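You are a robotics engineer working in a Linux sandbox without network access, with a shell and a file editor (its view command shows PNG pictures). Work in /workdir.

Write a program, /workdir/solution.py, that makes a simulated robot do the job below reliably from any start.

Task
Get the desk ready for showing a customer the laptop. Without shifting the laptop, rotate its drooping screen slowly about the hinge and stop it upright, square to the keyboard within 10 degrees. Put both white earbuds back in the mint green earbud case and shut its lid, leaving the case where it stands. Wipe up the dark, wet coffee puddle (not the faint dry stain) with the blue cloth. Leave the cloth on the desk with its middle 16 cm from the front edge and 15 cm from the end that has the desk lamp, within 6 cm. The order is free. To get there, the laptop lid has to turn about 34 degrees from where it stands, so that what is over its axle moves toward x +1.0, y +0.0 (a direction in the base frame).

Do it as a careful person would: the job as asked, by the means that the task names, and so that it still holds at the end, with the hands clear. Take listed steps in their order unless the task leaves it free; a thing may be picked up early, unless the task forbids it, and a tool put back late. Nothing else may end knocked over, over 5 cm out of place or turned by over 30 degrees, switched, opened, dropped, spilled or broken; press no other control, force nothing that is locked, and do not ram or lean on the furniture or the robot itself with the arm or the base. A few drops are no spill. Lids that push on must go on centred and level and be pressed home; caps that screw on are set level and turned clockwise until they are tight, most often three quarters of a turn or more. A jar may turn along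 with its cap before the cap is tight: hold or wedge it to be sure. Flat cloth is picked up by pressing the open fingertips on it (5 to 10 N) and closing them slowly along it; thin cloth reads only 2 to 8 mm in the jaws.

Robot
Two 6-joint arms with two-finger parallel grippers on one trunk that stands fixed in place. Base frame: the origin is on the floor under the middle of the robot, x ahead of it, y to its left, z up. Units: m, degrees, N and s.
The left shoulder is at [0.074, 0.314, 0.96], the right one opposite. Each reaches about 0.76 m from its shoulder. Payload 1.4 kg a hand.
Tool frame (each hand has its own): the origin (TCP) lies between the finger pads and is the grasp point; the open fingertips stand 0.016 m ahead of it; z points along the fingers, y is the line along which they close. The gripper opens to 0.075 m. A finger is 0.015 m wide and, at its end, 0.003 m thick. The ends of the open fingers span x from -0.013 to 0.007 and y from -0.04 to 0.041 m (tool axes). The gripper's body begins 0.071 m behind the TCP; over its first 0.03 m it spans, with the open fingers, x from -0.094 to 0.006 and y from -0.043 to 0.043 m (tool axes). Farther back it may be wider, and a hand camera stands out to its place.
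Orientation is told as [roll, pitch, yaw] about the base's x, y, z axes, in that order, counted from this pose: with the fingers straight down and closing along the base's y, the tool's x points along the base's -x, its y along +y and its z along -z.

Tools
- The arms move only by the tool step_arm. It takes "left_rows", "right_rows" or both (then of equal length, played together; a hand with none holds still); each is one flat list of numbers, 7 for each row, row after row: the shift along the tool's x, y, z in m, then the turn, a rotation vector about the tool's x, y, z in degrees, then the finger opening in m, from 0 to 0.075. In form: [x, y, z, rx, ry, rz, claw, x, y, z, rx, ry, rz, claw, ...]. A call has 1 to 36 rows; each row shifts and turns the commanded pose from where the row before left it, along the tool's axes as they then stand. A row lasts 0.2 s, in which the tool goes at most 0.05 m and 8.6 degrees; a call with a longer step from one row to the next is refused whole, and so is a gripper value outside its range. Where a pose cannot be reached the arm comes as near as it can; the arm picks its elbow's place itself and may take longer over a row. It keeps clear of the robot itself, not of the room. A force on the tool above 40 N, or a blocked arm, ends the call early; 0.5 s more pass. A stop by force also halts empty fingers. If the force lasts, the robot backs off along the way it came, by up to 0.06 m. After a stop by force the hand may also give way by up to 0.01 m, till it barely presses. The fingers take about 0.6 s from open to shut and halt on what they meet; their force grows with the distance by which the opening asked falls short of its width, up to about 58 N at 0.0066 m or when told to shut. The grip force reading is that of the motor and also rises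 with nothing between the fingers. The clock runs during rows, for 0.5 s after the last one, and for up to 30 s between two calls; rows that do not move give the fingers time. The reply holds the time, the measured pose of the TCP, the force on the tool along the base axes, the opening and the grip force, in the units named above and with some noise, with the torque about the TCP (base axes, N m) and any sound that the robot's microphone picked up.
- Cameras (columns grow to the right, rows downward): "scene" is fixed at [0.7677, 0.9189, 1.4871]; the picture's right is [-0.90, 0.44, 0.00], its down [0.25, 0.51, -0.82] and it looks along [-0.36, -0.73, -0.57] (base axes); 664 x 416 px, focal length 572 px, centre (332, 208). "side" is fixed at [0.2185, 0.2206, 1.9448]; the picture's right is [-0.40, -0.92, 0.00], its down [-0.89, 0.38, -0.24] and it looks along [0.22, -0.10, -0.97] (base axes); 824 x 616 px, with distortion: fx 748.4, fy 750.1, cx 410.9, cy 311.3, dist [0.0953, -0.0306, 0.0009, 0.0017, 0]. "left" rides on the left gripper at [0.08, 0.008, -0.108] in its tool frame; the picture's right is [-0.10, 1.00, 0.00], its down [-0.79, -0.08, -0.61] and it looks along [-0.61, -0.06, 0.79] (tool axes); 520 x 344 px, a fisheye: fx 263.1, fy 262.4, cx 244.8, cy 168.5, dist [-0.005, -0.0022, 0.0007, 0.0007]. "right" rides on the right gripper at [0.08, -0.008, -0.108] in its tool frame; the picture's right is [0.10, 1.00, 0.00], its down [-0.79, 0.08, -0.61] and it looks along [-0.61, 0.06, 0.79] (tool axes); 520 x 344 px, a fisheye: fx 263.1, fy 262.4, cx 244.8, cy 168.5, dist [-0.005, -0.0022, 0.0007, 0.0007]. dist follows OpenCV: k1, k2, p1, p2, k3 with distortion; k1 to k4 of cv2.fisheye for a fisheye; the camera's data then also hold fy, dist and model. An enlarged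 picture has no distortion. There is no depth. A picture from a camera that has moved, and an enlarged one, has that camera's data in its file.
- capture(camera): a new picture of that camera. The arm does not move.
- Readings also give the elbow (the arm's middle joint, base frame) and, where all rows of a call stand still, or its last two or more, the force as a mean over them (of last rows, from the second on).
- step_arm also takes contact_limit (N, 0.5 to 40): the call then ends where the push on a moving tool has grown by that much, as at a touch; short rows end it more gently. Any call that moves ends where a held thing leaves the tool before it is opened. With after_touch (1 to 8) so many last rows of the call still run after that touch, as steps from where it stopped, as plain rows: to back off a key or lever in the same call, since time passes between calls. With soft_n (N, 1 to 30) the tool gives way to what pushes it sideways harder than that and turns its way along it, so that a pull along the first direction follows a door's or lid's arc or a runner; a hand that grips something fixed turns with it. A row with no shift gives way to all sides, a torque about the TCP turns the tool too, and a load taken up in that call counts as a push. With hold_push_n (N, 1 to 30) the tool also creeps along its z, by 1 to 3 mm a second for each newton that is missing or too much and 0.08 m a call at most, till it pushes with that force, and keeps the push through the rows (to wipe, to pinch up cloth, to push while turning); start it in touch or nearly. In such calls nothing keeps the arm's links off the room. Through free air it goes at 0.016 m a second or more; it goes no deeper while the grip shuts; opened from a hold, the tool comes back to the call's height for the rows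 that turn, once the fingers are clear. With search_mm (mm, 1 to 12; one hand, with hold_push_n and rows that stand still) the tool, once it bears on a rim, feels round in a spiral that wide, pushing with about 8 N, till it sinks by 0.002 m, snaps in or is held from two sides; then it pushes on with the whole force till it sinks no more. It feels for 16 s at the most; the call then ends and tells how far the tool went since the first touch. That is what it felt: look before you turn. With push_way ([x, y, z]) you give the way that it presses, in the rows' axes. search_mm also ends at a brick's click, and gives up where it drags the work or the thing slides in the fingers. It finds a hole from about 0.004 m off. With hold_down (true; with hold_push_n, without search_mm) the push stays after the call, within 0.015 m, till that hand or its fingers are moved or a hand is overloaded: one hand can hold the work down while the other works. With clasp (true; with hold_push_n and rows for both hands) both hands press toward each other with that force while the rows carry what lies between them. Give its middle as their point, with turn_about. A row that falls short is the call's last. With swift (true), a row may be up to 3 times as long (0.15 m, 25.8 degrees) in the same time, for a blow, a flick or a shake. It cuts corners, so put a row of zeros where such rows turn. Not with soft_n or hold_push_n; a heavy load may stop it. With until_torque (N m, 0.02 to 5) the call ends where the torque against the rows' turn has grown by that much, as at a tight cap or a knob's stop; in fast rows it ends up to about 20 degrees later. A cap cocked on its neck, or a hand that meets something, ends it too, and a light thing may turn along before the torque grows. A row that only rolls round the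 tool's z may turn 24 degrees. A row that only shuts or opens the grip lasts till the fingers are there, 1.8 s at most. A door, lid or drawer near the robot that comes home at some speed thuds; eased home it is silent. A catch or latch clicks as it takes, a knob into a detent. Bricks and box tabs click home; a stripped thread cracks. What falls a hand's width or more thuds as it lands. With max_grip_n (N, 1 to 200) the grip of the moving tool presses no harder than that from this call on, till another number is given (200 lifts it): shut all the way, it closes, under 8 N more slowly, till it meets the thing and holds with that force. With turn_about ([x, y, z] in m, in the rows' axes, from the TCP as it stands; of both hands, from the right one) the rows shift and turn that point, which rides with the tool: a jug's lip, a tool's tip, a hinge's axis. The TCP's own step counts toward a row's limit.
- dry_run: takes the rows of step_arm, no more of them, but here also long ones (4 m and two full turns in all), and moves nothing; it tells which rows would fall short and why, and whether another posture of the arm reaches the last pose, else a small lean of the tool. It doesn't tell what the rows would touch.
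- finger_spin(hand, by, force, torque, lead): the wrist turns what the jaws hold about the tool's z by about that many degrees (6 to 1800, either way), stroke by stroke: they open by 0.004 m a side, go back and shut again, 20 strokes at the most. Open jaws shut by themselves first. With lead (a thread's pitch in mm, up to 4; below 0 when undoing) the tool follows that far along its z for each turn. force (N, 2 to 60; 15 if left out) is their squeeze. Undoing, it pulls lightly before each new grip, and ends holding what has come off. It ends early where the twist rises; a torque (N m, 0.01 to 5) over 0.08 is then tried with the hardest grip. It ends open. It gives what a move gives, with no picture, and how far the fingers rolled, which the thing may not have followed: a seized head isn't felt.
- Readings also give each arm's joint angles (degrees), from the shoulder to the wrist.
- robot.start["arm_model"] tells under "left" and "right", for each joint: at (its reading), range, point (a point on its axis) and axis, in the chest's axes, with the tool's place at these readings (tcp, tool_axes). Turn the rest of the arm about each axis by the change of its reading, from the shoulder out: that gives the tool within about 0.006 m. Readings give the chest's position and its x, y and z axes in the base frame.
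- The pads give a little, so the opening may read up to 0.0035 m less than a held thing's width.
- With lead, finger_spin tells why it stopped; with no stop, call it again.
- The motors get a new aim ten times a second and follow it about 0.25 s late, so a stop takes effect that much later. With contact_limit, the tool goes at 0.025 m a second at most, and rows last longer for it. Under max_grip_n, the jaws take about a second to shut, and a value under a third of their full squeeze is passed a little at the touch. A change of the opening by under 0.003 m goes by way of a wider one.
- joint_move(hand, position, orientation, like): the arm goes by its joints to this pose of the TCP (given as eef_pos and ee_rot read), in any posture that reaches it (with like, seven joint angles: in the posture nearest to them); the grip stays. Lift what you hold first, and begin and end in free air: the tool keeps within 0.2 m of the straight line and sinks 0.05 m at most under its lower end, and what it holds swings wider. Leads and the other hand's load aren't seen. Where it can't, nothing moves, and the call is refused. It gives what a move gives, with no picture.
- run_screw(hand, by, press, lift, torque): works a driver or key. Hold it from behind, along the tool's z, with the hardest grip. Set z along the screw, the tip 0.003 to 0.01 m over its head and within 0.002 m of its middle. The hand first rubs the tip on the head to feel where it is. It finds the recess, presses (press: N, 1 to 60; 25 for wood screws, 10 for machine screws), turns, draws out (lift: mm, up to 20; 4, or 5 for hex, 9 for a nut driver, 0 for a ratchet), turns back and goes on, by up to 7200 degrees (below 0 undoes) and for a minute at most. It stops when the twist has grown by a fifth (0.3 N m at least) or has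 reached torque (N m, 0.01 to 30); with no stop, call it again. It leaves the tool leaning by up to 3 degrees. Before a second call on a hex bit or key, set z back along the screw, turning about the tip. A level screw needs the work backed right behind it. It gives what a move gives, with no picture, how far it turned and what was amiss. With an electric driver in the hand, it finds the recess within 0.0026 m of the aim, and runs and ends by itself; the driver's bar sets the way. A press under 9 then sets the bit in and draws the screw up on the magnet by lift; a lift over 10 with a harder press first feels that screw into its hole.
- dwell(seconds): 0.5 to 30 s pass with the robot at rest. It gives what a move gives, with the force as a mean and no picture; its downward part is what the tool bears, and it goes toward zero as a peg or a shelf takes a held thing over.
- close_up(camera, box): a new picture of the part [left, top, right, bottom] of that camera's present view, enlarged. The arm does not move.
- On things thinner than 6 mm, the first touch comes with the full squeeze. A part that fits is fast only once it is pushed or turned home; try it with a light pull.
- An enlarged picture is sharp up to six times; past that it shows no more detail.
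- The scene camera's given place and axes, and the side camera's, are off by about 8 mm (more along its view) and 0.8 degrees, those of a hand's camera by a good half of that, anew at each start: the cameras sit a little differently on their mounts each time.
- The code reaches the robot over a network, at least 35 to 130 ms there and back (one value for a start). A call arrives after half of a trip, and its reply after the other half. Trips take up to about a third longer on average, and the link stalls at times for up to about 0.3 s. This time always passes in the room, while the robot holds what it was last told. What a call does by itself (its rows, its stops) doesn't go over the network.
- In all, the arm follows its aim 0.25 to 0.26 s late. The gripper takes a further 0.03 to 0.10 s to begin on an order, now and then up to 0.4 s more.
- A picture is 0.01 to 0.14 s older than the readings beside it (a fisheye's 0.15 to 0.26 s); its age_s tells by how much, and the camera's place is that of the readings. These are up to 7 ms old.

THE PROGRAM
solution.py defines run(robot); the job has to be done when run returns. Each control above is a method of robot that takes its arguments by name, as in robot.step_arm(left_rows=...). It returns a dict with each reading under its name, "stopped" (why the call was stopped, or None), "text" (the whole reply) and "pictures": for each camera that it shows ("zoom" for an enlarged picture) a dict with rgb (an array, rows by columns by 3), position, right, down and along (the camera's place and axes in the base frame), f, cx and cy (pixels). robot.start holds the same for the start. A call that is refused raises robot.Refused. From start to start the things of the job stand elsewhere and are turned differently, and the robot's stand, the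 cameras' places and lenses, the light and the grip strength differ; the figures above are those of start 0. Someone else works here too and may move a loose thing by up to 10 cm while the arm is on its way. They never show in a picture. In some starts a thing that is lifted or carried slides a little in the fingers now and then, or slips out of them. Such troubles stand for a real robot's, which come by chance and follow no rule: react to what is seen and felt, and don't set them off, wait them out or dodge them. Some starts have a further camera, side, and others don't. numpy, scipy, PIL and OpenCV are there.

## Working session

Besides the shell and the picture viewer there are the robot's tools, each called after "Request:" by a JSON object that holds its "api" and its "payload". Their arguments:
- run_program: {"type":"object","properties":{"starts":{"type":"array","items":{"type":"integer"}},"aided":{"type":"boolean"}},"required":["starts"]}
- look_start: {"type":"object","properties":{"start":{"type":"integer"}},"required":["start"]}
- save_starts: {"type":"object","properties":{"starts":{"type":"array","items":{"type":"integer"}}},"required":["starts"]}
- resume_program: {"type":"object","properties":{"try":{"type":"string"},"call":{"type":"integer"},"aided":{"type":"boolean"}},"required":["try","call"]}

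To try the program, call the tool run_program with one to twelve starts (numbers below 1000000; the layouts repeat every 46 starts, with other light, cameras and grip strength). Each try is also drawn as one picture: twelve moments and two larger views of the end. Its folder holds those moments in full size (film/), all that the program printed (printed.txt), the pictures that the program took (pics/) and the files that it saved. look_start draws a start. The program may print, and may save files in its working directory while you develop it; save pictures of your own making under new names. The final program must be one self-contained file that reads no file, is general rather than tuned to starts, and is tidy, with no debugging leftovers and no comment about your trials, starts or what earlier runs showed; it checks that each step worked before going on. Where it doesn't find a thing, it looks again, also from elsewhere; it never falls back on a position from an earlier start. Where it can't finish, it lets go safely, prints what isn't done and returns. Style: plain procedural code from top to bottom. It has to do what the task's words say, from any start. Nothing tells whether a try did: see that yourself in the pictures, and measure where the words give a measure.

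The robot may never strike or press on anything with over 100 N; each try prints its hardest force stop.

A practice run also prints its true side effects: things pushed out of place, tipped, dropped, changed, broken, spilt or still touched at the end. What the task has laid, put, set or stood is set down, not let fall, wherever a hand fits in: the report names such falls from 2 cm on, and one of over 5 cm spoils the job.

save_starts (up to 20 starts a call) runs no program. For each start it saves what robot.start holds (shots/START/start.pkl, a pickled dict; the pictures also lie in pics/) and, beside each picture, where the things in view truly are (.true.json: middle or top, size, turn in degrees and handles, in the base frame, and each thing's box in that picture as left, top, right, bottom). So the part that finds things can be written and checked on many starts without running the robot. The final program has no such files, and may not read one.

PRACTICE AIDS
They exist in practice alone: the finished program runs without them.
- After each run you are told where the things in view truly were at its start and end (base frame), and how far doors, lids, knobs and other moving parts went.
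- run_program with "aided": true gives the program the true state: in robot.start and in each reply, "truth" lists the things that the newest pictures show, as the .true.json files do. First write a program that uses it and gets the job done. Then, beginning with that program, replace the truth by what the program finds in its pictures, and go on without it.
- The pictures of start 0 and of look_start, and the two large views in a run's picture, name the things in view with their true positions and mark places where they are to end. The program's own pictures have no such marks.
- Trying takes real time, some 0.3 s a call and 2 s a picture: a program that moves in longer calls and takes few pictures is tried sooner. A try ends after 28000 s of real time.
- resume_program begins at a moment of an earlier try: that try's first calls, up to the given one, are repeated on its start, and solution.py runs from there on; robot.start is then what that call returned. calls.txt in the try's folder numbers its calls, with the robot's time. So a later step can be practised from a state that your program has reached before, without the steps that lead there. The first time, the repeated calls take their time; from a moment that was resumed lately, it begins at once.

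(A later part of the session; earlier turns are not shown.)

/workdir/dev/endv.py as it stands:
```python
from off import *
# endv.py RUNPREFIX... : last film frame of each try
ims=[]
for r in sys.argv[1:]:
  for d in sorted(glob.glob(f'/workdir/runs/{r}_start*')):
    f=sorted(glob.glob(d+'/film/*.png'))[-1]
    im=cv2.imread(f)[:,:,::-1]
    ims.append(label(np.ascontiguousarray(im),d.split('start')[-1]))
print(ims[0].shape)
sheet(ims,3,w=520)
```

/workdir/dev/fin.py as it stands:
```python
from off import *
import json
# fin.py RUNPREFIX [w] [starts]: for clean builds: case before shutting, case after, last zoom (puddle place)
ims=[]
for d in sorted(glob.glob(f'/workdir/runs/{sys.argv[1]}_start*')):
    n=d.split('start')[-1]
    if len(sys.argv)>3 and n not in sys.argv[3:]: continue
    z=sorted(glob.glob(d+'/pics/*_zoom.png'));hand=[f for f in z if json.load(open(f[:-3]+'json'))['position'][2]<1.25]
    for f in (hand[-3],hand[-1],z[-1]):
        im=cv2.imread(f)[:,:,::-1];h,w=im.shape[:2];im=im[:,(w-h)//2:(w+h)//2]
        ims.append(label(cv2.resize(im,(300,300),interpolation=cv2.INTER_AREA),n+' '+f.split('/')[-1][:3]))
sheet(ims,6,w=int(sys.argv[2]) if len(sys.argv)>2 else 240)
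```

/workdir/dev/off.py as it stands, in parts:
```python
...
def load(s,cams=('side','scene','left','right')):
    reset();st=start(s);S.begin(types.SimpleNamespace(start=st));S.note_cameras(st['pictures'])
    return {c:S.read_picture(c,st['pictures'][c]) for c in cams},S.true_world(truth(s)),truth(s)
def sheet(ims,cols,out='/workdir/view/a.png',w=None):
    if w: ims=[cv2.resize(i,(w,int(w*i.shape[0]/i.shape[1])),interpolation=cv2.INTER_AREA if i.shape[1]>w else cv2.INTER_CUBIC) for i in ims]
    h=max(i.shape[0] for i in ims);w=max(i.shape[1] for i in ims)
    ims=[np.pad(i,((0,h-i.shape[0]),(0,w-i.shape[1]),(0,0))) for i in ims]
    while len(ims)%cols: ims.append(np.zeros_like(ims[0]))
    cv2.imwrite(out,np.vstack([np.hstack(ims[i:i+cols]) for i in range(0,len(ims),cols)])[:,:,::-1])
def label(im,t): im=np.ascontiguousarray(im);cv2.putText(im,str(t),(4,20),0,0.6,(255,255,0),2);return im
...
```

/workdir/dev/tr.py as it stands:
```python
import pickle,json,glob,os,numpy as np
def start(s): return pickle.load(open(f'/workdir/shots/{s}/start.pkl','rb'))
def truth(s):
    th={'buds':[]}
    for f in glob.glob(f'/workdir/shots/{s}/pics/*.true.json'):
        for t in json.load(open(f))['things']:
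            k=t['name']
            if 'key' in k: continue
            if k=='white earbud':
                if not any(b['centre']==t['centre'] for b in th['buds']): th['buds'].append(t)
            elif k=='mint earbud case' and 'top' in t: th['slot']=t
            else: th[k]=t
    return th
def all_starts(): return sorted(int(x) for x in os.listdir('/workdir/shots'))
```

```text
truly, at the end (base frame, m): laptop lid middle [0.608, 0.35, 0.859], turned to 90.9 degrees (shut 0.0, open 115.0); white earbud middle [0.522, -0.213, 0.758], turned 176.0 degrees; mint earbud case top [0.519, -0.212, 0.752], turned 122.0 degrees; white earbud middle [0.505, -0.212, 0.758], turned -5.0 degrees; mint earbud case lid middle [0.52, -0.211, 0.773], turned to -0.0 degrees (shut 0.0, open 125.0); folded blue wiping cloth middle [0.554, -0.282, 0.763], its own corners [[0.483, -0.305, 0.751], [0.473, -0.29, 0.755], [0.473, -0.293, 0.758], [0.471, -0.282, 0.761]], 16% lying open; desk front corner top [0.5, -0.15, 0.75], turned -90.0 degrees; laptop control key middle [0.502, 0.462, 0.765], slid to -0.0 (shut 0.0, open 0.001)
truly, parts that move: laptop lid turns from 0 (shut) to 115 (open) degrees: 55.9 at the start, 55.9 to 90.9 on the way, 90.9 at the end; mint earbud case lid turns from 0 (shut) to 125 (open) degrees: 110.5 at the start, 0 to 110.5 on the way, -0 at the end; laptop control key slides from 0 (shut) to 1 (open) mm: -0 at the start, -0 to -0 on the way, -0 at the end; laptop fn key slides from 0 (shut) to 1 (open) mm: -0 at the start, -0 to -0 on the way, -0 at the end; laptop sys key slides from 0 (shut) to 1 (open) mm: -0 at the start, -0 to -0 on the way, -0 at the end; laptop shift key slides from 0 (shut) to 1 (open) mm: -0 at the start, -0 to -0 on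 the way, -0 at the end; laptop alt key slides from 0 (shut) to 1 (open) mm: -0 at the start, -0 to -0 on the way, -0 at the end; earbud case ring turns from 0 (shut) to 100 (open) degrees: -0 at the start, -0 to -0 on the way, -0 at the end

start 18406: the program ran to its end; ended at 467 s after 203 calls; force stops 0; side effects: none; picture: runs/038_start18406/film.png
truly, at the start (base frame, m): laptop lid middle [0.555, 0.4, 0.844], turned to 55.9 degrees (shut 0.0, open 115.0); white earbud middle [0.371, -0.024, 0.755], turned -9.0 degrees; mint earbud case top [0.508, -0.059, 0.752], turned 104.0 degrees; white earbud middle [0.634, 0.065, 0.755], turned 107.0 degrees; mint earbud case lid middle [0.465, -0.07, 0.785], turned to 110.5 degrees (shut 0.0, open 125.0); folded blue wiping cloth middle [0.74, -0.035, 0.753], its own corners [[0.653, 0.029, 0.751], [0.653, 0.022, 0.753], [0.657, 0.024, 0.754], [0.661, 0.027, 0.756]], 27% lying open; desk front corner top [0.5, -0.1, 0.75], turned -90.0 degrees; laptop control key middle [0.502, 0.512, 0.765], slid to -0.0 (shut 0.0, open 0.001); laptop fn key middle [0.502, 0.495, 0.765], slid to -0.0 (shut 0.0, open 0.001); laptop sys key middle [0.502, 0.478, 0.765], slid to -0.0 (shut 0.0, open 0.001); laptop alt key middle [0.502, 0.462, 0.765], slid to -0.0 (shut 0.0, open 0.001); laptop shift key middle [0.519, 0.504, 0.765], slid to -0.0 (shut 0.0, open 0.001); laptop z key middle [0.519, 0.478, 0.765], slid to -0.0 (shut 0.0, open 0.001); laptop x key middle [0.519, 0.462, 0.765], slid to -0.0 (shut 0.0, open 0.001); laptop caps key middle [0.537, 0.508, 0.765], slid to -0.0 (shut 0.0, open 0.001); laptop c key middle [0.519, 0.446, 0.765], slid to -0.0 (shut 0.0, open 0.001)
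truly, at the end (base frame, m): laptop lid middle [0.608, 0.4, 0.859], turned to 90.8 degrees (shut 0.0, open 115.0); mint earbud case top [0.508, -0.056, 0.752], turned 102.0 degrees; mint earbud case lid middle [0.509, -0.056, 0.773], turned to -0.0 degrees (shut 0.0, open 125.0); folded blue wiping cloth middle [0.511, -0.206, 0.762], its own corners [[0.453, -0.153, 0.751], [0.467, -0.137, 0.751], [0.473, -0.134, 0.757], [0.476, -0.132, 0.765]], 17% lying open; desk front corner top [0.5, -0.1, 0.75], turned -90.0 degrees; laptop control key middle [0.502, 0.512, 0.765], slid to -0.0 (shut 0.0, open 0.001); laptop fn key middle [0.502, 0.495, 0.765], slid to -0.0 (shut 0.0, open 0.001); laptop sys key middle [0.502, 0.478, 0.765], slid to -0.0 (shut 0.0, open 0.001); laptop alt key middle [0.502, 0.462, 0.765], slid to -0.0 (shut 0.0, open 0.001)
truly, parts that move: laptop lid turns from 0 (shut) to 115 (open) degrees: 55.9 at the start, 55.9 to 90.8 on the way, 90.8 at the end; mint earbud case lid turns from 0 (shut) to 125 (open) degrees: 110.5 at the start, 0 to 110.8 on the way, -0 at the end; laptop control key slides from 0 (shut) to 1 (open) mm: -0 at the start, -0 to -0 on the way, -0 at the end; laptop fn key slides from 0 (shut) to 1 (open) mm: -0 at the start, -0 to -0 on the way, -0 at the end; laptop sys key slides from 0 (shut) to 1 (open) mm: -0 at the start, -0 to -0 on the way, -0 at the end; laptop alt key slides from 0 (shut) to 1 (open) mm: -0 at the start, -0 to -0 on the way, -0 at the end; laptop shift key slides from 0 (shut) to 1 (open) mm: -0 at the start, -0 to -0 on the way, -0 at the end; laptop z key slides from 0 (shut) to 1 (open) mm: -0 at the start, -0 to -0 on the way, -0 at the end

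start 18407: the program ran to its end; ended at 376 s after 169 calls; force stops 0; side effects: none; picture: runs/038_start18407/film.png
truly, at the start (base frame, m): laptop lid middle [0.604, -0.039, 0.844], turned to 55.9 degrees (shut 0.0, open 115.0); white earbud middle [0.345, -0.245, 0.755], turned -158.0 degrees; mint earbud case top [0.257, -0.424, 0.752], turned -9.0 degrees; white earbud middle [0.435, -0.269, 0.755], turned -12.0 degrees; mint earbud case lid middle [0.263, -0.379, 0.785], turned to 110.5 degrees (shut 0.0, open 125.0); folded blue wiping cloth middle [0.428, -0.477, 0.753], its own corners [[0.411, -0.37, 0.751], [0.407, -0.375, 0.753], [0.411, -0.377, 0.754], [0.416, -0.377, 0.756]], 27% lying open; desk front corner top [0.212, -0.354, 0.75], turned -135.0 degrees; marker pen middle [0.541, -0.272, 0.759], turned -129.0 degrees; mint earbud case middle [0.256, -0.427, 0.757], turned -9.0 degrees; laptop delete key middle [0.547, -0.142, 0.765], slid to -0.0 (shut 0.0, open 0.001); laptop backslash key middle [0.527, -0.116, 0.765], slid to -0.0 (shut 0.0, open 0.001); laptop backspace key middle [0.543, -0.124, 0.765], slid to -0.0 (shut 0.0, open 0.001); laptop enter key middle [0.519, -0.099, 0.765], slid to -0.0 (shut 0.0, open 0.001); laptop function twelve key middle [0.559, -0.13, 0.765], slid to -0.0 (shut 0.0, open 0.001); earbud case ring middle [0.246, -0.466, 0.752], turned to -0.0 degrees (shut 0.0, open 100.0); laptop right arrow key middle [0.485, -0.078, 0.765], slid to -0.0 (shut 0.0, open 0.001)
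truly, at the end (base frame, m): laptop lid middle [0.644, -0.078, 0.859], turned to 92.4 degrees (shut 0.0, open 115.0); mint earbud case top [0.257, -0.431, 0.752], turned -9.0 degrees; mint earbud case lid middle [0.256, -0.433, 0.773], turned to -0.0 degrees (shut 0.0, open 125.0); folded blue wiping cloth middle [0.168, -0.458, 0.766], its own corners [[0.213, -0.397, 0.762], [0.208, -0.393, 0.764], [0.209, -0.397, 0.765], [0.213, -0.402, 0.768]], 13% lying open; desk front corner top [0.212, -0.354, 0.75], turned -135.0 degrees; kitchen scale tare button middle [0.201, -0.624, 0.769], slid to -0.0 (shut 0.0, open 0.002); earbud case ring middle [0.246, -0.473, 0.752], turned to -0.0 degrees (shut 0.0, open 100.0); mint earbud case middle [0.256, -0.435, 0.757], turned -9.0 degrees; kitchen scale middle [0.297, -0.658, 0.759], turned -142.0 degrees
truly, parts that move: laptop lid turns from 0 (shut) to 115 (open) degrees: 55.9 at the start, 55.9 to 92.4 on the way, 92.4 at the end; mint earbud case lid turns from 0 (shut) to 125 (open) degrees: 110.5 at the start, 0 to 111.1 on the way, -0 at the end; laptop delete key slides from 0 (shut) to 1 (open) mm: -0 at the start, -0 to -0 on the way, -0 at the end; laptop backslash key slides from 0 (shut) to 1 (open) mm: -0 at the start, -0 to -0 on the way, -0 at the end; laptop backspace key slides from 0 (shut) to 1 (open) mm: -0 at the start, -0 to -0 on the way, -0 at the end; laptop enter key slides from 0 (shut) to 1 (open) mm: -0 at the start, -0 to -0 on the way, -0 at the end; laptop function twelve key slides from 0 (shut) to 1 (open) mm: -0 at the start, -0 to -0 on the way, -0 at the end; earbud case ring turns from 0 (shut) to 100 (open) degrees: -0 at the start, -0 to 3 on the way, -0 at the end

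start 18411: the program ran to its end; ended at 417 s after 185 calls; force stops 0; side effects: none; picture: runs/038_start18411/film.png
truly, at the start (base frame, m): laptop lid middle [0.455, 0.4, 0.844], turned to 55.9 degrees (shut 0.0, open 115.0); white earbud middle [0.327, -0.056, 0.755], turned -136.0 degrees; mint earbud case top [0.476, -0.095, 0.752], turned -24.0 degrees; white earbud middle [0.489, 0.081, 0.755], turned 149.0 degrees; mint earbud case lid middle [0.494, -0.054, 0.785], turned to 110.5 degrees (shut 0.0, open 125.0); folded blue wiping cloth middle [0.64, -0.035, 0.753], its own corners [[0.553, 0.029, 0.751], [0.553, 0.022, 0.753], [0.557, 0.024, 0.754], [0.561, 0.027, 0.756]], 27% lying open; desk front corner top [0.4, -0.1, 0.75], turned -90.0 degrees; laptop control key middle [0.402, 0.512, 0.765], slid to -0.0 (shut 0.0, open 0.001); laptop fn key middle [0.402, 0.495, 0.765], slid to -0.0 (shut 0.0, open 0.001); laptop sys key middle [0.402, 0.478, 0.765], slid to -0.0 (shut 0.0, open 0.001); laptop shift key middle [0.419, 0.504, 0.765], slid to -0.0 (shut 0.0, open 0.001); laptop alt key middle [0.402, 0.462, 0.765], slid to -0.0 (shut 0.0, open 0.001); laptop z key middle [0.419, 0.478, 0.765], slid to -0.0 (shut 0.0, open 0.001); laptop caps key middle [0.437, 0.508, 0.765], slid to -0.0 (shut 0.0, open 0.001); laptop x key middle [0.419, 0.462, 0.765], slid to -0.0 (shut 0.0, open 0.001); laptop a key middle [0.437, 0.486, 0.765], slid to -0.0 (shut 0.0, open 0.001)
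truly, at the end (base frame, m): laptop lid middle [0.509, 0.4, 0.859], turned to 91.4 degrees (shut 0.0, open 115.0); white earbud middle [0.469, -0.1, 0.758], turned -48.0 degrees; mint earbud case top [0.47, -0.099, 0.752], turned -31.0 degrees; white earbud middle [0.462, -0.086, 0.758], turned 127.0 degrees; mint earbud case lid middle [0.469, -0.1, 0.773], turned to 0.0 degrees (shut 0.0, open 125.0); folded blue wiping cloth middle [0.414, -0.216, 0.765], its own corners [[0.421, -0.153, 0.751], [0.427, -0.154, 0.752], [0.433, -0.153, 0.756], [0.438, -0.155, 0.761]], 12% lying open; desk front corner top [0.4, -0.1, 0.75], turned -90.0 degrees; laptop control key middle [0.402, 0.512, 0.765], slid to -0.0 (shut 0.0, open 0.001); laptop fn key middle [0.402, 0.495, 0.765], slid to -0.0 (shut 0.0, open 0.001); laptop sys key middle [0.402, 0.478, 0.765], slid to -0.0 (shut 0.0, open 0.001); laptop alt key middle [0.402, 0.462, 0.765], slid to -0.0 (shut 0.0, open 0.001); laptop shift key middle [0.419, 0.504, 0.765], slid to -0.0 (shut 0.0, open 0.001); laptop z key middle [0.419, 0.478, 0.765], slid to -0.0 (shut 0.0, open 0.001); laptop x key middle [0.42, 0.462, 0.765], slid to -0.0 (shut 0.0, open 0.001); laptop space key middle [0.402, 0.412, 0.765], slid to -0.0 (shut 0.0, open 0.001); laptop caps key middle [0.437, 0.508, 0.765], slid to -0.0 (shut 0.0, open 0.001)
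truly, parts that move: laptop lid turns from 0 (shut) to 115 (open) degrees: 55.9 at the start, 55.9 to 91.4 on the way, 91.4 at the end; mint earbud case lid turns from 0 (shut) to 125 (open) degrees: 110.5 at the start, 0 to 110.9 on the way, 0 at the end; laptop control key slides from 0 (shut) to 1 (open) mm: -0 at the start, -0 to -0 on the way, -0 at the end; laptop fn key slides from 0 (shut) to 1 (open) mm: -0 at the start, -0 to -0 on the way, -0 at the end; laptop sys key slides from 0 (shut) to 1 (open) mm: -0 at the start, -0 to -0 on the way, -0 at the end; laptop shift key slides from 0 (shut) to 1 (open) mm: -0 at the start, -0 to -0 on the way, -0 at the end; laptop alt key slides from 0 (shut) to 1 (open) mm: -0 at the start, -0 to -0 on the way, -0 at the end; laptop z key slides from 0 (shut) to 1 (open) mm: -0 at the start, -0 to -0 on the way, -0 at the end

start 18415: the program ran to its end; ended at 313 s after 156 calls; force stops 0; side effects: none; picture: runs/038_start18415/film.png
truly, at the start (base frame, m): laptop lid middle [0.569, -0.074, 0.844], turned to 55.9 degrees (shut 0.0, open 115.0); white earbud middle [0.229, -0.286, 0.755], turned 116.0 degrees; mint earbud case top [0.284, -0.417, 0.752], turned 131.0 degrees; white earbud middle [0.423, -0.32, 0.755], turned -21.0 degrees; mint earbud case lid middle [0.25, -0.446, 0.785], turned to 110.5 degrees (shut 0.0, open 125.0); folded blue wiping cloth middle [0.392, -0.513, 0.753], its own corners [[0.376, -0.406, 0.751], [0.371, -0.411, 0.753], [0.375, -0.413, 0.754], [0.38, -0.413, 0.756]], 27% lying open; desk front corner top [0.177, -0.389, 0.75], turned -135.0 degrees; marker pen middle [0.506, -0.308, 0.759], turned -129.0 degrees; earbud case ring middle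 [0.32, -0.392, 0.752], turned to -0.0 degrees (shut 0.0, open 100.0); laptop delete key middle [0.512, -0.177, 0.765], slid to -0.0 (shut 0.0, open 0.001); mint earbud case middle [0.287, -0.415, 0.757], turned 131.0 degrees; laptop backslash key middle [0.492, -0.151, 0.765], slid to -0.0 (shut 0.0, open 0.001); laptop backspace key middle [0.507, -0.16, 0.765], slid to -0.0 (shut 0.0, open 0.001); laptop function twelve key middle [0.524, -0.165, 0.765], slid to -0.0 (shut 0.0, open 0.001); laptop enter key middle [0.483, -0.135, 0.765], slid to -0.0 (shut 0.0, open 0.001); laptop right arrow key middle [0.45, -0.113, 0.765], slid to -0.0 (shut 0.0, open 0.001)
truly, at the end (base frame, m): laptop lid middle [0.602, -0.107, 0.859], turned to 86.5 degrees (shut 0.0, open 115.0); white earbud middle [0.292, -0.404, 0.757], turned 73.0 degrees; mint earbud case top [0.289, -0.414, 0.752], turned 130.0 degrees; mint earbud case lid middle [0.29, -0.413, 0.773], turned to 0.1 degrees (shut 0.0, open 125.0); folded blue wiping cloth middle [0.108, -0.522, 0.762], its own corners [[0.129, -0.444, 0.751], [0.138, -0.442, 0.754], [0.14, -0.445, 0.757], [0.144, -0.447, 0.759]], 16% lying open; desk front corner top [0.177, -0.389, 0.75], turned -135.0 degrees; kitchen scale tare button middle [0.165, -0.659, 0.769], slid to -0.0 (shut 0.0, open 0.002)
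truly, parts that move: laptop lid turns from 0 (shut) to 115 (open) degrees: 55.9 at the start, 55.9 to 86.5 on the way, 86.5 at the end; mint earbud case lid turns from 0 (shut) to 125 (open) degrees: 110.5 at the start, 0.1 to 110.7 on the way, 0.1 at the end; earbud case ring turns from 0 (shut) to 100 (open) degrees: -0 at the start, -0 to 0.6 on the way, -0 at the end; laptop delete key slides from 0 (shut) to 1 (open) mm: -0 at the start, -0 to -0 on the way, -0 at the end; laptop backslash key slides from 0 (shut) to 1 (open) mm: -0 at the start, -0 to -0 on the way, -0 at the end; laptop backspace key slides from 0 (shut) to 1 (open) mm: -0 at the start, -0 to -0 on the way, -0 at the end; laptop function twelve key slides from 0 (shut) to 1 (open) mm: -0 at the start, -0 to -0 on the way, -0 at the end; laptop enter key slides from 0 (shut) to 1 (open) mm: -0 at the start, -0 to -0 on the way, -0 at the end

start 18417: the program ran to its end; ended at 330 s after 150 calls; force stops 0; side effects: none; picture: runs/038_start18417/film.png
truly, at the start (base frame, m): laptop lid middle [0.505, 0.3, 0.844], turned to 55.9 degrees (shut 0.0, open 115.0); white earbud middle [0.427, -0.032, 0.755], turned 15.0 degrees; mint earbud case top [0.403, -0.135, 0.752], turned -27.0 degrees; white earbud middle [0.537, 0.045, 0.755], turned 27.0 degrees; mint earbud case lid middle [0.423, -0.095, 0.785], turned to 110.5 degrees (shut 0.0, open 125.0); folded blue wiping cloth middle [0.69, -0.135, 0.753], its own corners [[0.603, -0.071, 0.751], [0.603, -0.078, 0.753], [0.607, -0.076, 0.754], [0.611, -0.073, 0.756]], 27% lying open; desk front corner top [0.45, -0.2, 0.75], turned -90.0 degrees; earbud case ring middle [0.38, -0.172, 0.752], turned to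 -0.0 degrees (shut 0.0, open 100.0); laptop space key middle [0.452, 0.312, 0.765], slid to -0.0 (shut 0.0, open 0.001); laptop second alt key middle [0.452, 0.263, 0.765], slid to -0.0 (shut 0.0, open 0.001); laptop menu key middle [0.452, 0.246, 0.765], slid to -0.0 (shut 0.0, open 0.001); laptop alt key middle [0.452, 0.362, 0.765], slid to -0.0 (shut 0.0, open 0.001); laptop left arrow key middle [0.448, 0.227, 0.765], slid to -0.0 (shut 0.0, open 0.001); laptop middle [0.464, 0.3, 0.758], turned -90.0 degrees; laptop n key middle [0.469, 0.297, 0.765], slid to -0.0 (shut 0.0, open 0.001); laptop b key middle [0.469, 0.313, 0.765], slid to -0.0 (shut 0.0, open 0.001)
truly, at the end (base frame, m): laptop lid middle [0.559, 0.3, 0.859], turned to 91.4 degrees (shut 0.0, open 115.0); white earbud middle [0.4, -0.141, 0.758], turned 33.0 degrees; mint earbud case top [0.406, -0.138, 0.752], turned -24.0 degrees; white earbud middle [0.409, -0.128, 0.758], turned -142.0 degrees; mint earbud case lid middle [0.406, -0.139, 0.773], turned to 0.0 degrees (shut 0.0, open 125.0); folded blue wiping cloth middle [0.482, -0.309, 0.763], its own corners [[0.414, -0.265, 0.751], [0.427, -0.251, 0.752], [0.43, -0.248, 0.754], [0.438, -0.244, 0.758]], 16% lying open; desk front corner top [0.45, -0.2, 0.75], turned -90.0 degrees; laptop control key middle [0.452, 0.412, 0.765], slid to -0.0 (shut 0.0, open 0.001); laptop fn key middle [0.452, 0.395, 0.765], slid to -0.0 (shut 0.0, open 0.001); laptop sys key middle [0.452, 0.378, 0.765], slid to -0.0 (shut 0.0, open 0.001); laptop shift key middle [0.469, 0.404, 0.765], slid to -0.0 (shut 0.0, open 0.001); laptop alt key middle [0.452, 0.362, 0.765], slid to -0.0 (shut 0.0, open 0.001); laptop z key middle [0.469, 0.378, 0.765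], slid to -0.0 (shut 0.0, open 0.001); laptop caps key middle [0.487, 0.408, 0.765], slid to -0.0 (shut 0.0, open 0.001)
truly, parts that move: laptop lid turns from 0 (shut) to 115 (open) degrees: 55.9 at the start, 55.9 to 91.4 on the way, 91.4 at the end; mint earbud case lid turns from 0 (shut) to 125 (open) degrees: 110.5 at the start, 0 to 110.6 on the way, 0 at the end; earbud case ring turns from 0 (shut) to 100 (open) degrees: -0 at the start, -0 to 3.4 on the way, -0 at the end; laptop space key slides from 0 (shut) to 1 (open) mm: -0 at the start, -0 to -0 on the way, -0 at the end; laptop second alt key slides from 0 (shut) to 1 (open) mm: -0 at the start, -0 to -0 on the way, -0 at the end; laptop menu key slides from 0 (shut) to 1 (open) mm: -0 at the start, -0 to -0 on the way, -0 at the end; laptop alt key slides from 0 (shut) to 1 (open) mm: -0 at the start, -0 to -0 on the way, -0 at the end; laptop left arrow key slides from 0 (shut) to 1 (open) mm: -0 at the start, -0 to -0 on the way, -0 at the end

start 18427: the program ran to its end; ended at 375 s after 162 calls; force stops 0; side effects: none; picture: runs/038_start18427/film.png
truly, at the start (base frame, m): laptop lid middle [0.555, 0.45, 0.844], turned to 55.9 degrees (shut 0.0, open 115.0); white earbud middle [0.438, 0.034, 0.755], turned 134.0 degrees; mint earbud case top [0.536, 0.012, 0.752], turned 168.0 degrees; white earbud middle [0.596, 0.162, 0.755], turned 151.0 degrees; mint earbud case lid middle [0.527, -0.032, 0.785], turned to 110.5 degrees (shut 0.0, open 125.0); folded blue wiping cloth middle [0.74, 0.015, 0.753], its own corners [[0.653, 0.079, 0.751], [0.653, 0.072, 0.753], [0.657, 0.074, 0.754], [0.661, 0.077, 0.756]], 27% lying open; desk front corner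 top [0.5, -0.05, 0.75], turned -90.0 degrees; laptop control key middle [0.502, 0.562, 0.765], slid to -0.0 (shut 0.0, open 0.001); laptop fn key middle [0.502, 0.545, 0.765], slid to -0.0 (shut 0.0, open 0.001); laptop sys key middle [0.502, 0.528, 0.765], slid to -0.0 (shut 0.0, open 0.001); laptop alt key middle [0.502, 0.512, 0.765], slid to -0.0 (shut 0.0, open 0.001); laptop shift key middle [0.519, 0.554, 0.765], slid to -0.0 (shut 0.0, open 0.001); laptop z key middle [0.519, 0.528, 0.765], slid to -0.0 (shut 0.0, open 0.001); laptop x key middle [0.519, 0.512, 0.765], slid to -0.0 (shut 0.0, open 0.001); laptop space key middle [0.502, 0.462, 0.765], slid to -0.0 (shut 0.0, open 0.001); laptop c key middle [0.519, 0.496, 0.765], slid to -0.0 (shut 0.0, open 0.001)
truly, at the end (base frame, m): laptop lid middle [0.607, 0.45, 0.859], turned to 90.1 degrees (shut 0.0, open 115.0); mint earbud case top [0.542, 0.016, 0.752], turned 171.0 degrees; mint earbud case lid middle [0.542, 0.018, 0.773], turned to 0.0 degrees (shut 0.0, open 125.0); folded blue wiping cloth middle [0.499, -0.163, 0.763], its own corners [[0.44, -0.089, 0.751], [0.465, -0.079, 0.751], [0.463, -0.075, 0.758], [0.468, -0.075, 0.76]], 16% lying open; desk front corner top [0.5, -0.05, 0.75], turned -90.0 degrees; laptop control key middle [0.502, 0.562, 0.765], slid to -0.0 (shut 0.0, open 0.001); laptop fn key middle [0.502, 0.545, 0.765], slid to -0.0 (shut 0.0, open 0.001); laptop sys key middle [0.502, 0.528, 0.765], slid to -0.0 (shut 0.0, open 0.001); laptop alt key middle [0.502, 0.512, 0.765], slid to -0.0 (shut 0.0, open 0.001); laptop space key middle [0.502, 0.462, 0.765], slid to -0.0 (shut 0.0, open 0.001); laptop shift key middle [0.519, 0.554, 0.765], slid to -0.0 (shut 0.0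, open 0.001); laptop z key middle [0.519, 0.528, 0.765], slid to -0.0 (shut 0.0, open 0.001)
truly, parts that move: laptop lid turns from 0 (shut) to 115 (open) degrees: 55.9 at the start, 55.9 to 90.1 on the way, 90.1 at the end; mint earbud case lid turns from 0 (shut) to 125 (open) degrees: 110.5 at the start, 0 to 110.9 on the way, 0 at the end; laptop control key slides from 0 (shut) to 1 (open) mm: -0 at the start, -0 to -0 on the way, -0 at the end; laptop fn key slides from 0 (shut) to 1 (open) mm: -0 at the start, -0 to -0 on the way, -0 at the end; laptop sys key slides from 0 (shut) to 1 (open) mm: -0 at the start, -0 to -0 on the way, -0 at the end; laptop alt key slides from 0 (shut) to 1 (open) mm: -0 at the start, -0 to -0 on the way, -0 at the end; laptop shift key slides from 0 (shut) to 1 (open) mm: -0 at the start, -0 to -0 on the way, -0 at the end; laptop z key slides from 0 (shut) to 1 (open) mm: -0 at the start, -0 to -0 on the way, -0 at the end

start 18429: the program ran to its end; ended at 310 s after 149 calls; force stops 0; side effects: none; picture: runs/038_start18429/film.png
truly, at the start (base frame, m): laptop lid middle [0.505, 0.3, 0.844], turned to 55.9 degrees (shut 0.0, open 115.0); white earbud middle [0.4, -0.187, 0.755], turned -25.0 degrees; mint earbud case top [0.524, -0.164, 0.752], turned 38.0 degrees; white earbud middle [0.48, 0.016, 0.755], turned 89.0 degrees; mint earbud case lid middle [0.497, -0.129, 0.785], turned to 110.5 degrees (shut 0.0, open 125.0); folded blue wiping cloth middle [0.69, -0.135, 0.753], its own corners [[0.603, -0.071, 0.751], [0.603, -0.078, 0.753], [0.607, -0.076, 0.754], [0.611, -0.073, 0.756]], 27% lying open; desk front corner top [0.45, -0.2, 0.75], turned -90.0 degrees; laptop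 space key middle [0.452, 0.312, 0.765], slid to -0.0 (shut 0.0, open 0.001); laptop second alt key middle [0.452, 0.263, 0.765], slid to -0.0 (shut 0.0, open 0.001); laptop menu key middle [0.452, 0.246, 0.765], slid to -0.0 (shut 0.0, open 0.001); laptop left arrow key middle [0.448, 0.227, 0.765], slid to -0.0 (shut 0.0, open 0.001); laptop alt key middle [0.452, 0.362, 0.765], slid to -0.0 (shut 0.0, open 0.001); laptop middle [0.464, 0.3, 0.758], turned -90.0 degrees; laptop n key middle [0.469, 0.297, 0.765], slid to -0.0 (shut 0.0, open 0.001); laptop m key middle [0.469, 0.28, 0.765], slid to -0.0 (shut 0.0, open 0.001); laptop b key middle [0.469, 0.313, 0.765], slid to -0.0 (shut 0.0, open 0.001)
truly, at the end (base frame, m): laptop lid middle [0.56, 0.3, 0.859], turned to 91.8 degrees (shut 0.0, open 115.0); white earbud middle [0.522, -0.169, 0.758], turned -173.0 degrees; mint earbud case top [0.525, -0.168, 0.752], turned 37.0 degrees; white earbud middle [0.536, -0.16, 0.758], turned -158.0 degrees; mint earbud case lid middle [0.526, -0.169, 0.773], turned to -0.0 degrees (shut 0.0, open 125.0); folded blue wiping cloth middle [0.471, -0.31, 0.764], its own corners [[0.426, -0.3, 0.751], [0.429, -0.287, 0.751], [0.443, -0.259, 0.752], [0.454, -0.254, 0.751]], 15% lying open; desk front corner top [0.45, -0.2, 0.75], turned -90.0 degrees; laptop control key middle [0.452, 0.412, 0.765], slid to -0.0 (shut 0.0, open 0.001); laptop fn key middle [0.452, 0.395, 0.765], slid to -0.0 (shut 0.0, open 0.001); laptop sys key middle [0.452, 0.378, 0.765], slid to -0.0 (shut 0.0, open 0.001); laptop shift key middle [0.469, 0.404, 0.765], slid to -0.0 (shut 0.0, open 0.001); laptop alt key middle [0.452, 0.362, 0.765], slid to -0.0 (shut 0.0, open 0.001)
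truly, parts that move: laptop lid turns from 0 (shut) to 115 (open) degrees: 55.9 at the start, 55.9 to 91.8 on the way, 91.8 at the end; mint earbud case lid turns from 0 (shut) to 125 (open) degrees: 110.5 at the start, -0 to 110.8 on the way, -0 at the end; laptop space key slides from 0 (shut) to 1 (open) mm: -0 at the start, -0 to -0 on the way, -0 at the end; laptop second alt key slides from 0 (shut) to 1 (open) mm: -0 at the start, -0 to -0 on the way, -0 at the end; laptop menu key slides from 0 (shut) to 1 (open) mm: -0 at the start, -0 to -0 on the way, -0 at the end; laptop left arrow key slides from 0 (shut) to 1 (open) mm: -0 at the start, -0 to -0 on the way, -0 at the end; laptop alt key slides from 0 (shut) to 1 (open) mm: -0 at the start, -0 to -0 on the way, -0 at the end; laptop n key slides from 0 (shut) to 1 (open) mm: -0 at the start, -0 to -0 on the way, -0 at the end

start 18434: the program ran to its end; ended at 375 s after 173 calls; force stops 0; side effects: none; picture: runs/038_start18434/film.png
truly, at the start (base frame, m): laptop lid middle [0.555, 0.4, 0.844], turned to 55.9 degrees (shut 0.0, open 115.0); white earbud middle [0.493, 0.065, 0.755], turned -139.0 degrees; mint earbud case top [0.536, -0.133, 0.752], turned -121.0 degrees; white earbud middle [0.622, 0.111, 0.755], turned 49.0 degrees; mint earbud case lid middle [0.574, -0.156, 0.785], turned to 110.5 degrees (shut 0.0, open 125.0); folded blue wiping cloth middle [0.74, -0.035, 0.753], its own corners [[0.653, 0.029, 0.751], [0.653, 0.022, 0.753], [0.657, 0.024, 0.754], [0.661, 0.027, 0.756]], 27% lying open; desk front corner top [0.5, -0.1, 0.75], turned -90.0 degrees; laptop control key middle [0.502, 0.512, 0.765], slid to -0.0 (shut 0.0, open 0.001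); laptop fn key middle [0.502, 0.495, 0.765], slid to -0.0 (shut 0.0, open 0.001); laptop sys key middle [0.502, 0.478, 0.765], slid to -0.0 (shut 0.0, open 0.001); laptop alt key middle [0.502, 0.462, 0.765], slid to -0.0 (shut 0.0, open 0.001); laptop shift key middle [0.519, 0.504, 0.765], slid to -0.0 (shut 0.0, open 0.001); mint earbud case middle [0.533, -0.131, 0.757], turned -121.0 degrees; laptop z key middle [0.519, 0.478, 0.765], slid to -0.0 (shut 0.0, open 0.001); earbud case ring middle [0.501, -0.108, 0.752], turned to -0.0 degrees (shut 0.0, open 100.0); laptop x key middle [0.519, 0.462, 0.765], slid to -0.0 (shut 0.0, open 0.001)
truly, at the end (base frame, m): laptop lid middle [0.608, 0.4, 0.859], turned to 90.9 degrees (shut 0.0, open 115.0); mint earbud case top [0.533, -0.131, 0.752], turned -120.0 degrees; white earbud middle [0.528, -0.142, 0.758], turned 63.0 degrees; mint earbud case lid middle [0.532, -0.13, 0.773], turned to 0.0 degrees (shut 0.0, open 125.0); folded blue wiping cloth middle [0.523, -0.225, 0.764], its own corners [[0.46, -0.18, 0.751], [0.474, -0.159, 0.751], [0.477, -0.159, 0.752], [0.483, -0.156, 0.753]], 15% lying open; desk front corner top [0.5, -0.1, 0.75], turned -90.0 degrees; laptop control key middle [0.502, 0.512, 0.765], slid to -0.0 (shut 0.0, open 0.001); laptop fn key middle [0.502, 0.495, 0.765], slid to -0.0 (shut 0.0, open 0.001); laptop sys key middle [0.502, 0.478, 0.765], slid to -0.0 (shut 0.0, open 0.001); laptop alt key middle [0.502, 0.462, 0.765], slid to -0.0 (shut 0.0, open 0.001)
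truly, parts that move: laptop lid turns from 0 (shut) to 115 (open) degrees: 55.9 at the start, 55.9 to 90.9 on the way, 90.9 at the end; mint earbud case lid turns from 0 (shut) to 125 (open) degrees: 110.5 at the start, 0 to 110.6 on the way, 0 at the end; laptop control key slides from 0 (shut) to 1 (open) mm: -0 at the start, -0 to -0 on the way, -0 at the end; laptop fn key slides from 0 (shut) to 1 (open) mm: -0 at the start, -0 to -0 on the way, -0 at the end; laptop sys key slides from 0 (shut) to 1 (open) mm: -0 at the start, -0 to -0 on the way, -0 at the end; laptop alt key slides from 0 (shut) to 1 (open) mm: -0 at the start, -0 to -0 on the way, -0 at the end; laptop shift key slides from 0 (shut) to 1 (open) mm: -0 at the start, -0 to -0 on the way, -0 at the end; laptop z key slides from 0 (shut) to 1 (open) mm: -0 at the start, -0 to -0 on the way, -0 at the end
```

```bash
cd /workdir; for d in runs/038_*; do echo "== $d"; cat $d/printed.txt; done; cd dev; python3 fin.py 038 250
```

```text
== runs/038_start18400
== runs/038_start18402
== runs/038_start18403
== runs/038_start18405
== runs/038_start18406
== runs/038_start18407
== runs/038_start18411
== runs/038_start18415
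== runs/038_start18417
== runs/038_start18427
== runs/038_start18429
== runs/038_start18434
```

View /workdir/view/a.png

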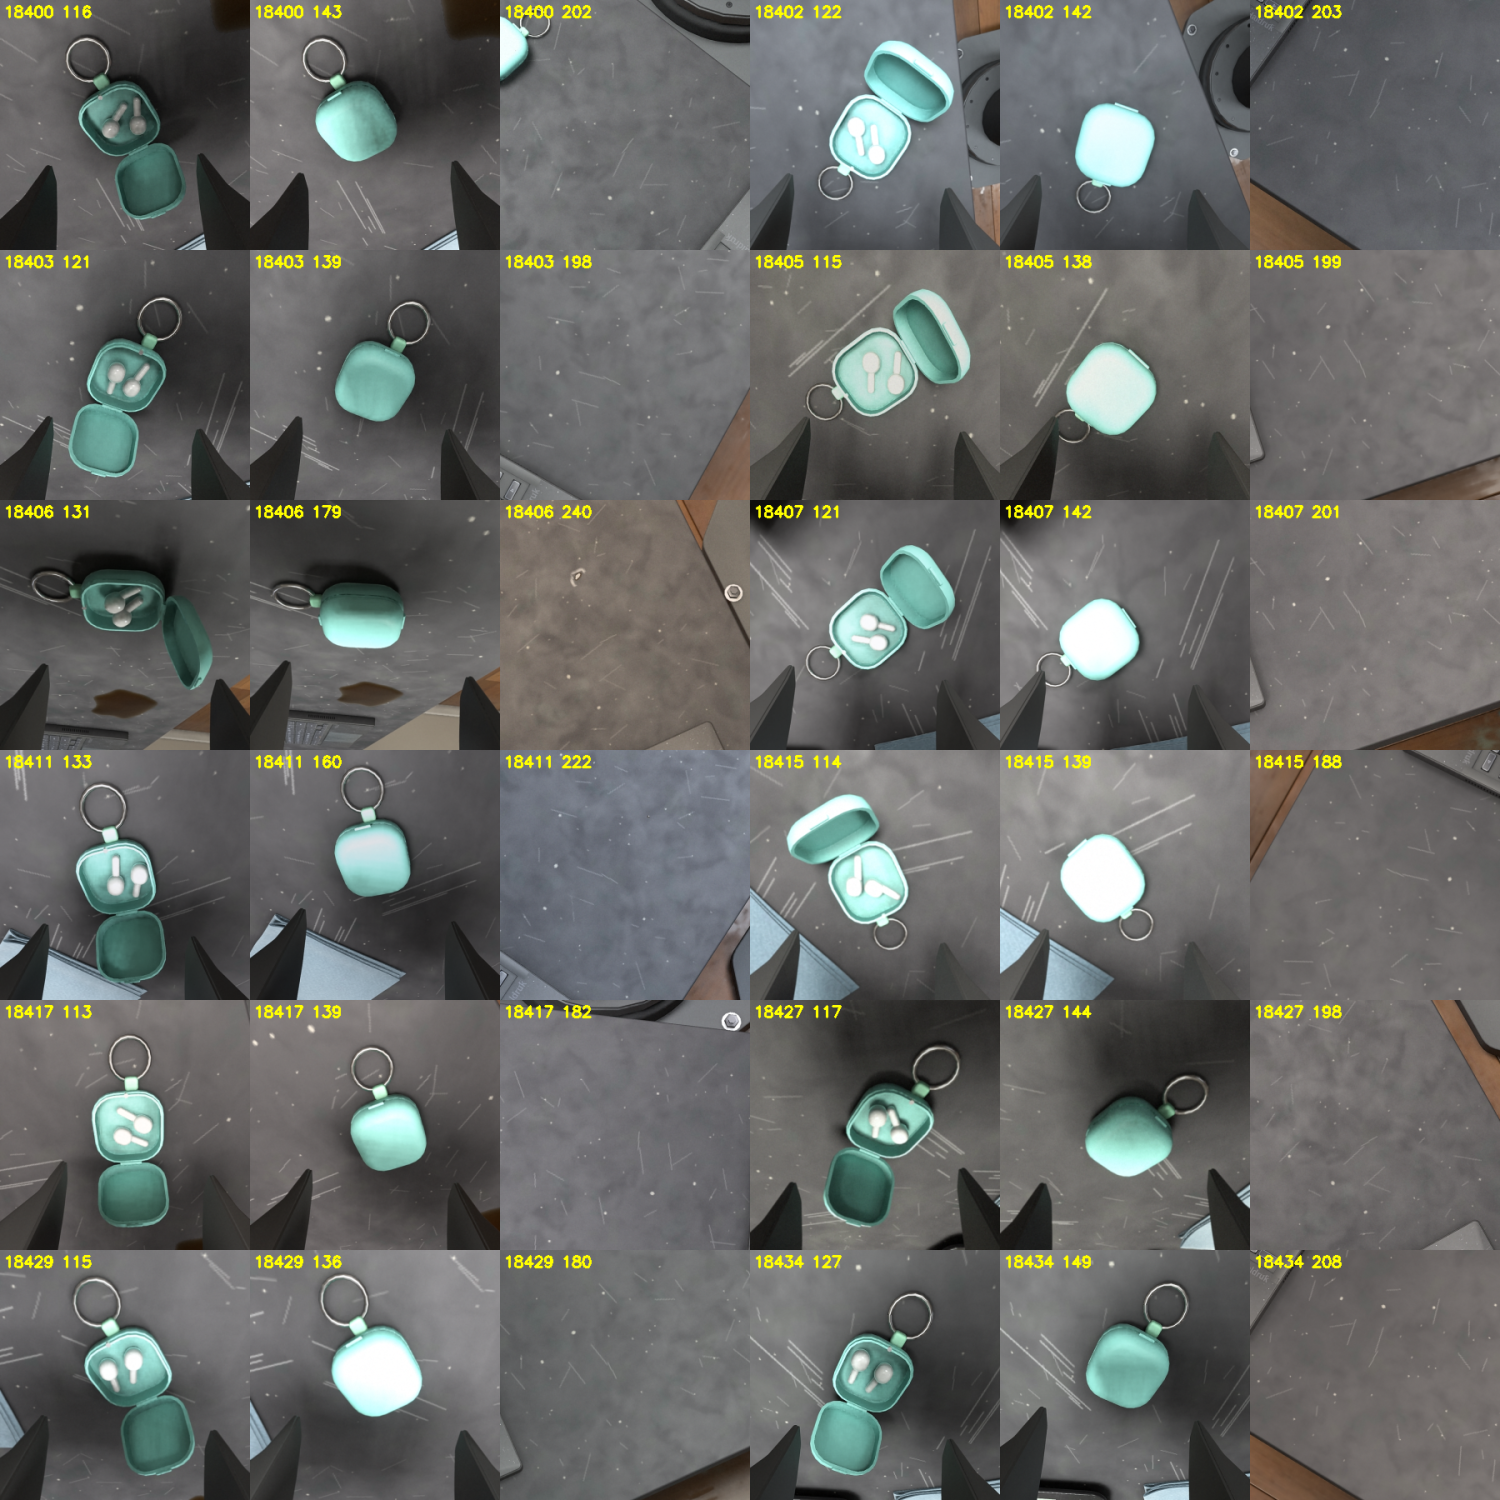

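```bash
cd /workdir/dev; python3 endv.py 038; cp ../view/a.png ../view/b.png; ls ../runs/038_start18406/pics | grep zoom.png | tr '\n' ' '; python3 - <<'E'
from off import *
d='/workdir/runs/038_start18406/pics/'
import json
z=[f for f in sorted(glob.glob(d+'*_zoom.png')) if json.load(open(f[:-3]+'json'))['position'][2]>1.25]
ims=[label(np.ascontiguousarray(cv2.imread(f)[:,:,::-1]),f.split('/')[-1]) for f in z]
print(len(ims),[i.shape for i in ims])
sheet([cv2.resize(i,(520,380)) for i in ims[-12:]],3,w=520)
E
```

```text
(400, 640, 3)
031_zoom.png 037_zoom.png 039_zoom.png 044_zoom.png 049_zoom.png 056_zoom.png 058_zoom.png 080_zoom.png 086_zoom.png 088_zoom.png 092_zoom.png 097_zoom.png 101_zoom.png 106_zoom.png 108_zoom.png 126_zoom.png 131_zoom.png 161_zoom.png 179_zoom.png 197_zoom.png 226_zoom.png 240_zoom.png 3 [(613, 824, 3), (613, 824, 3), (613, 824, 3)]
```

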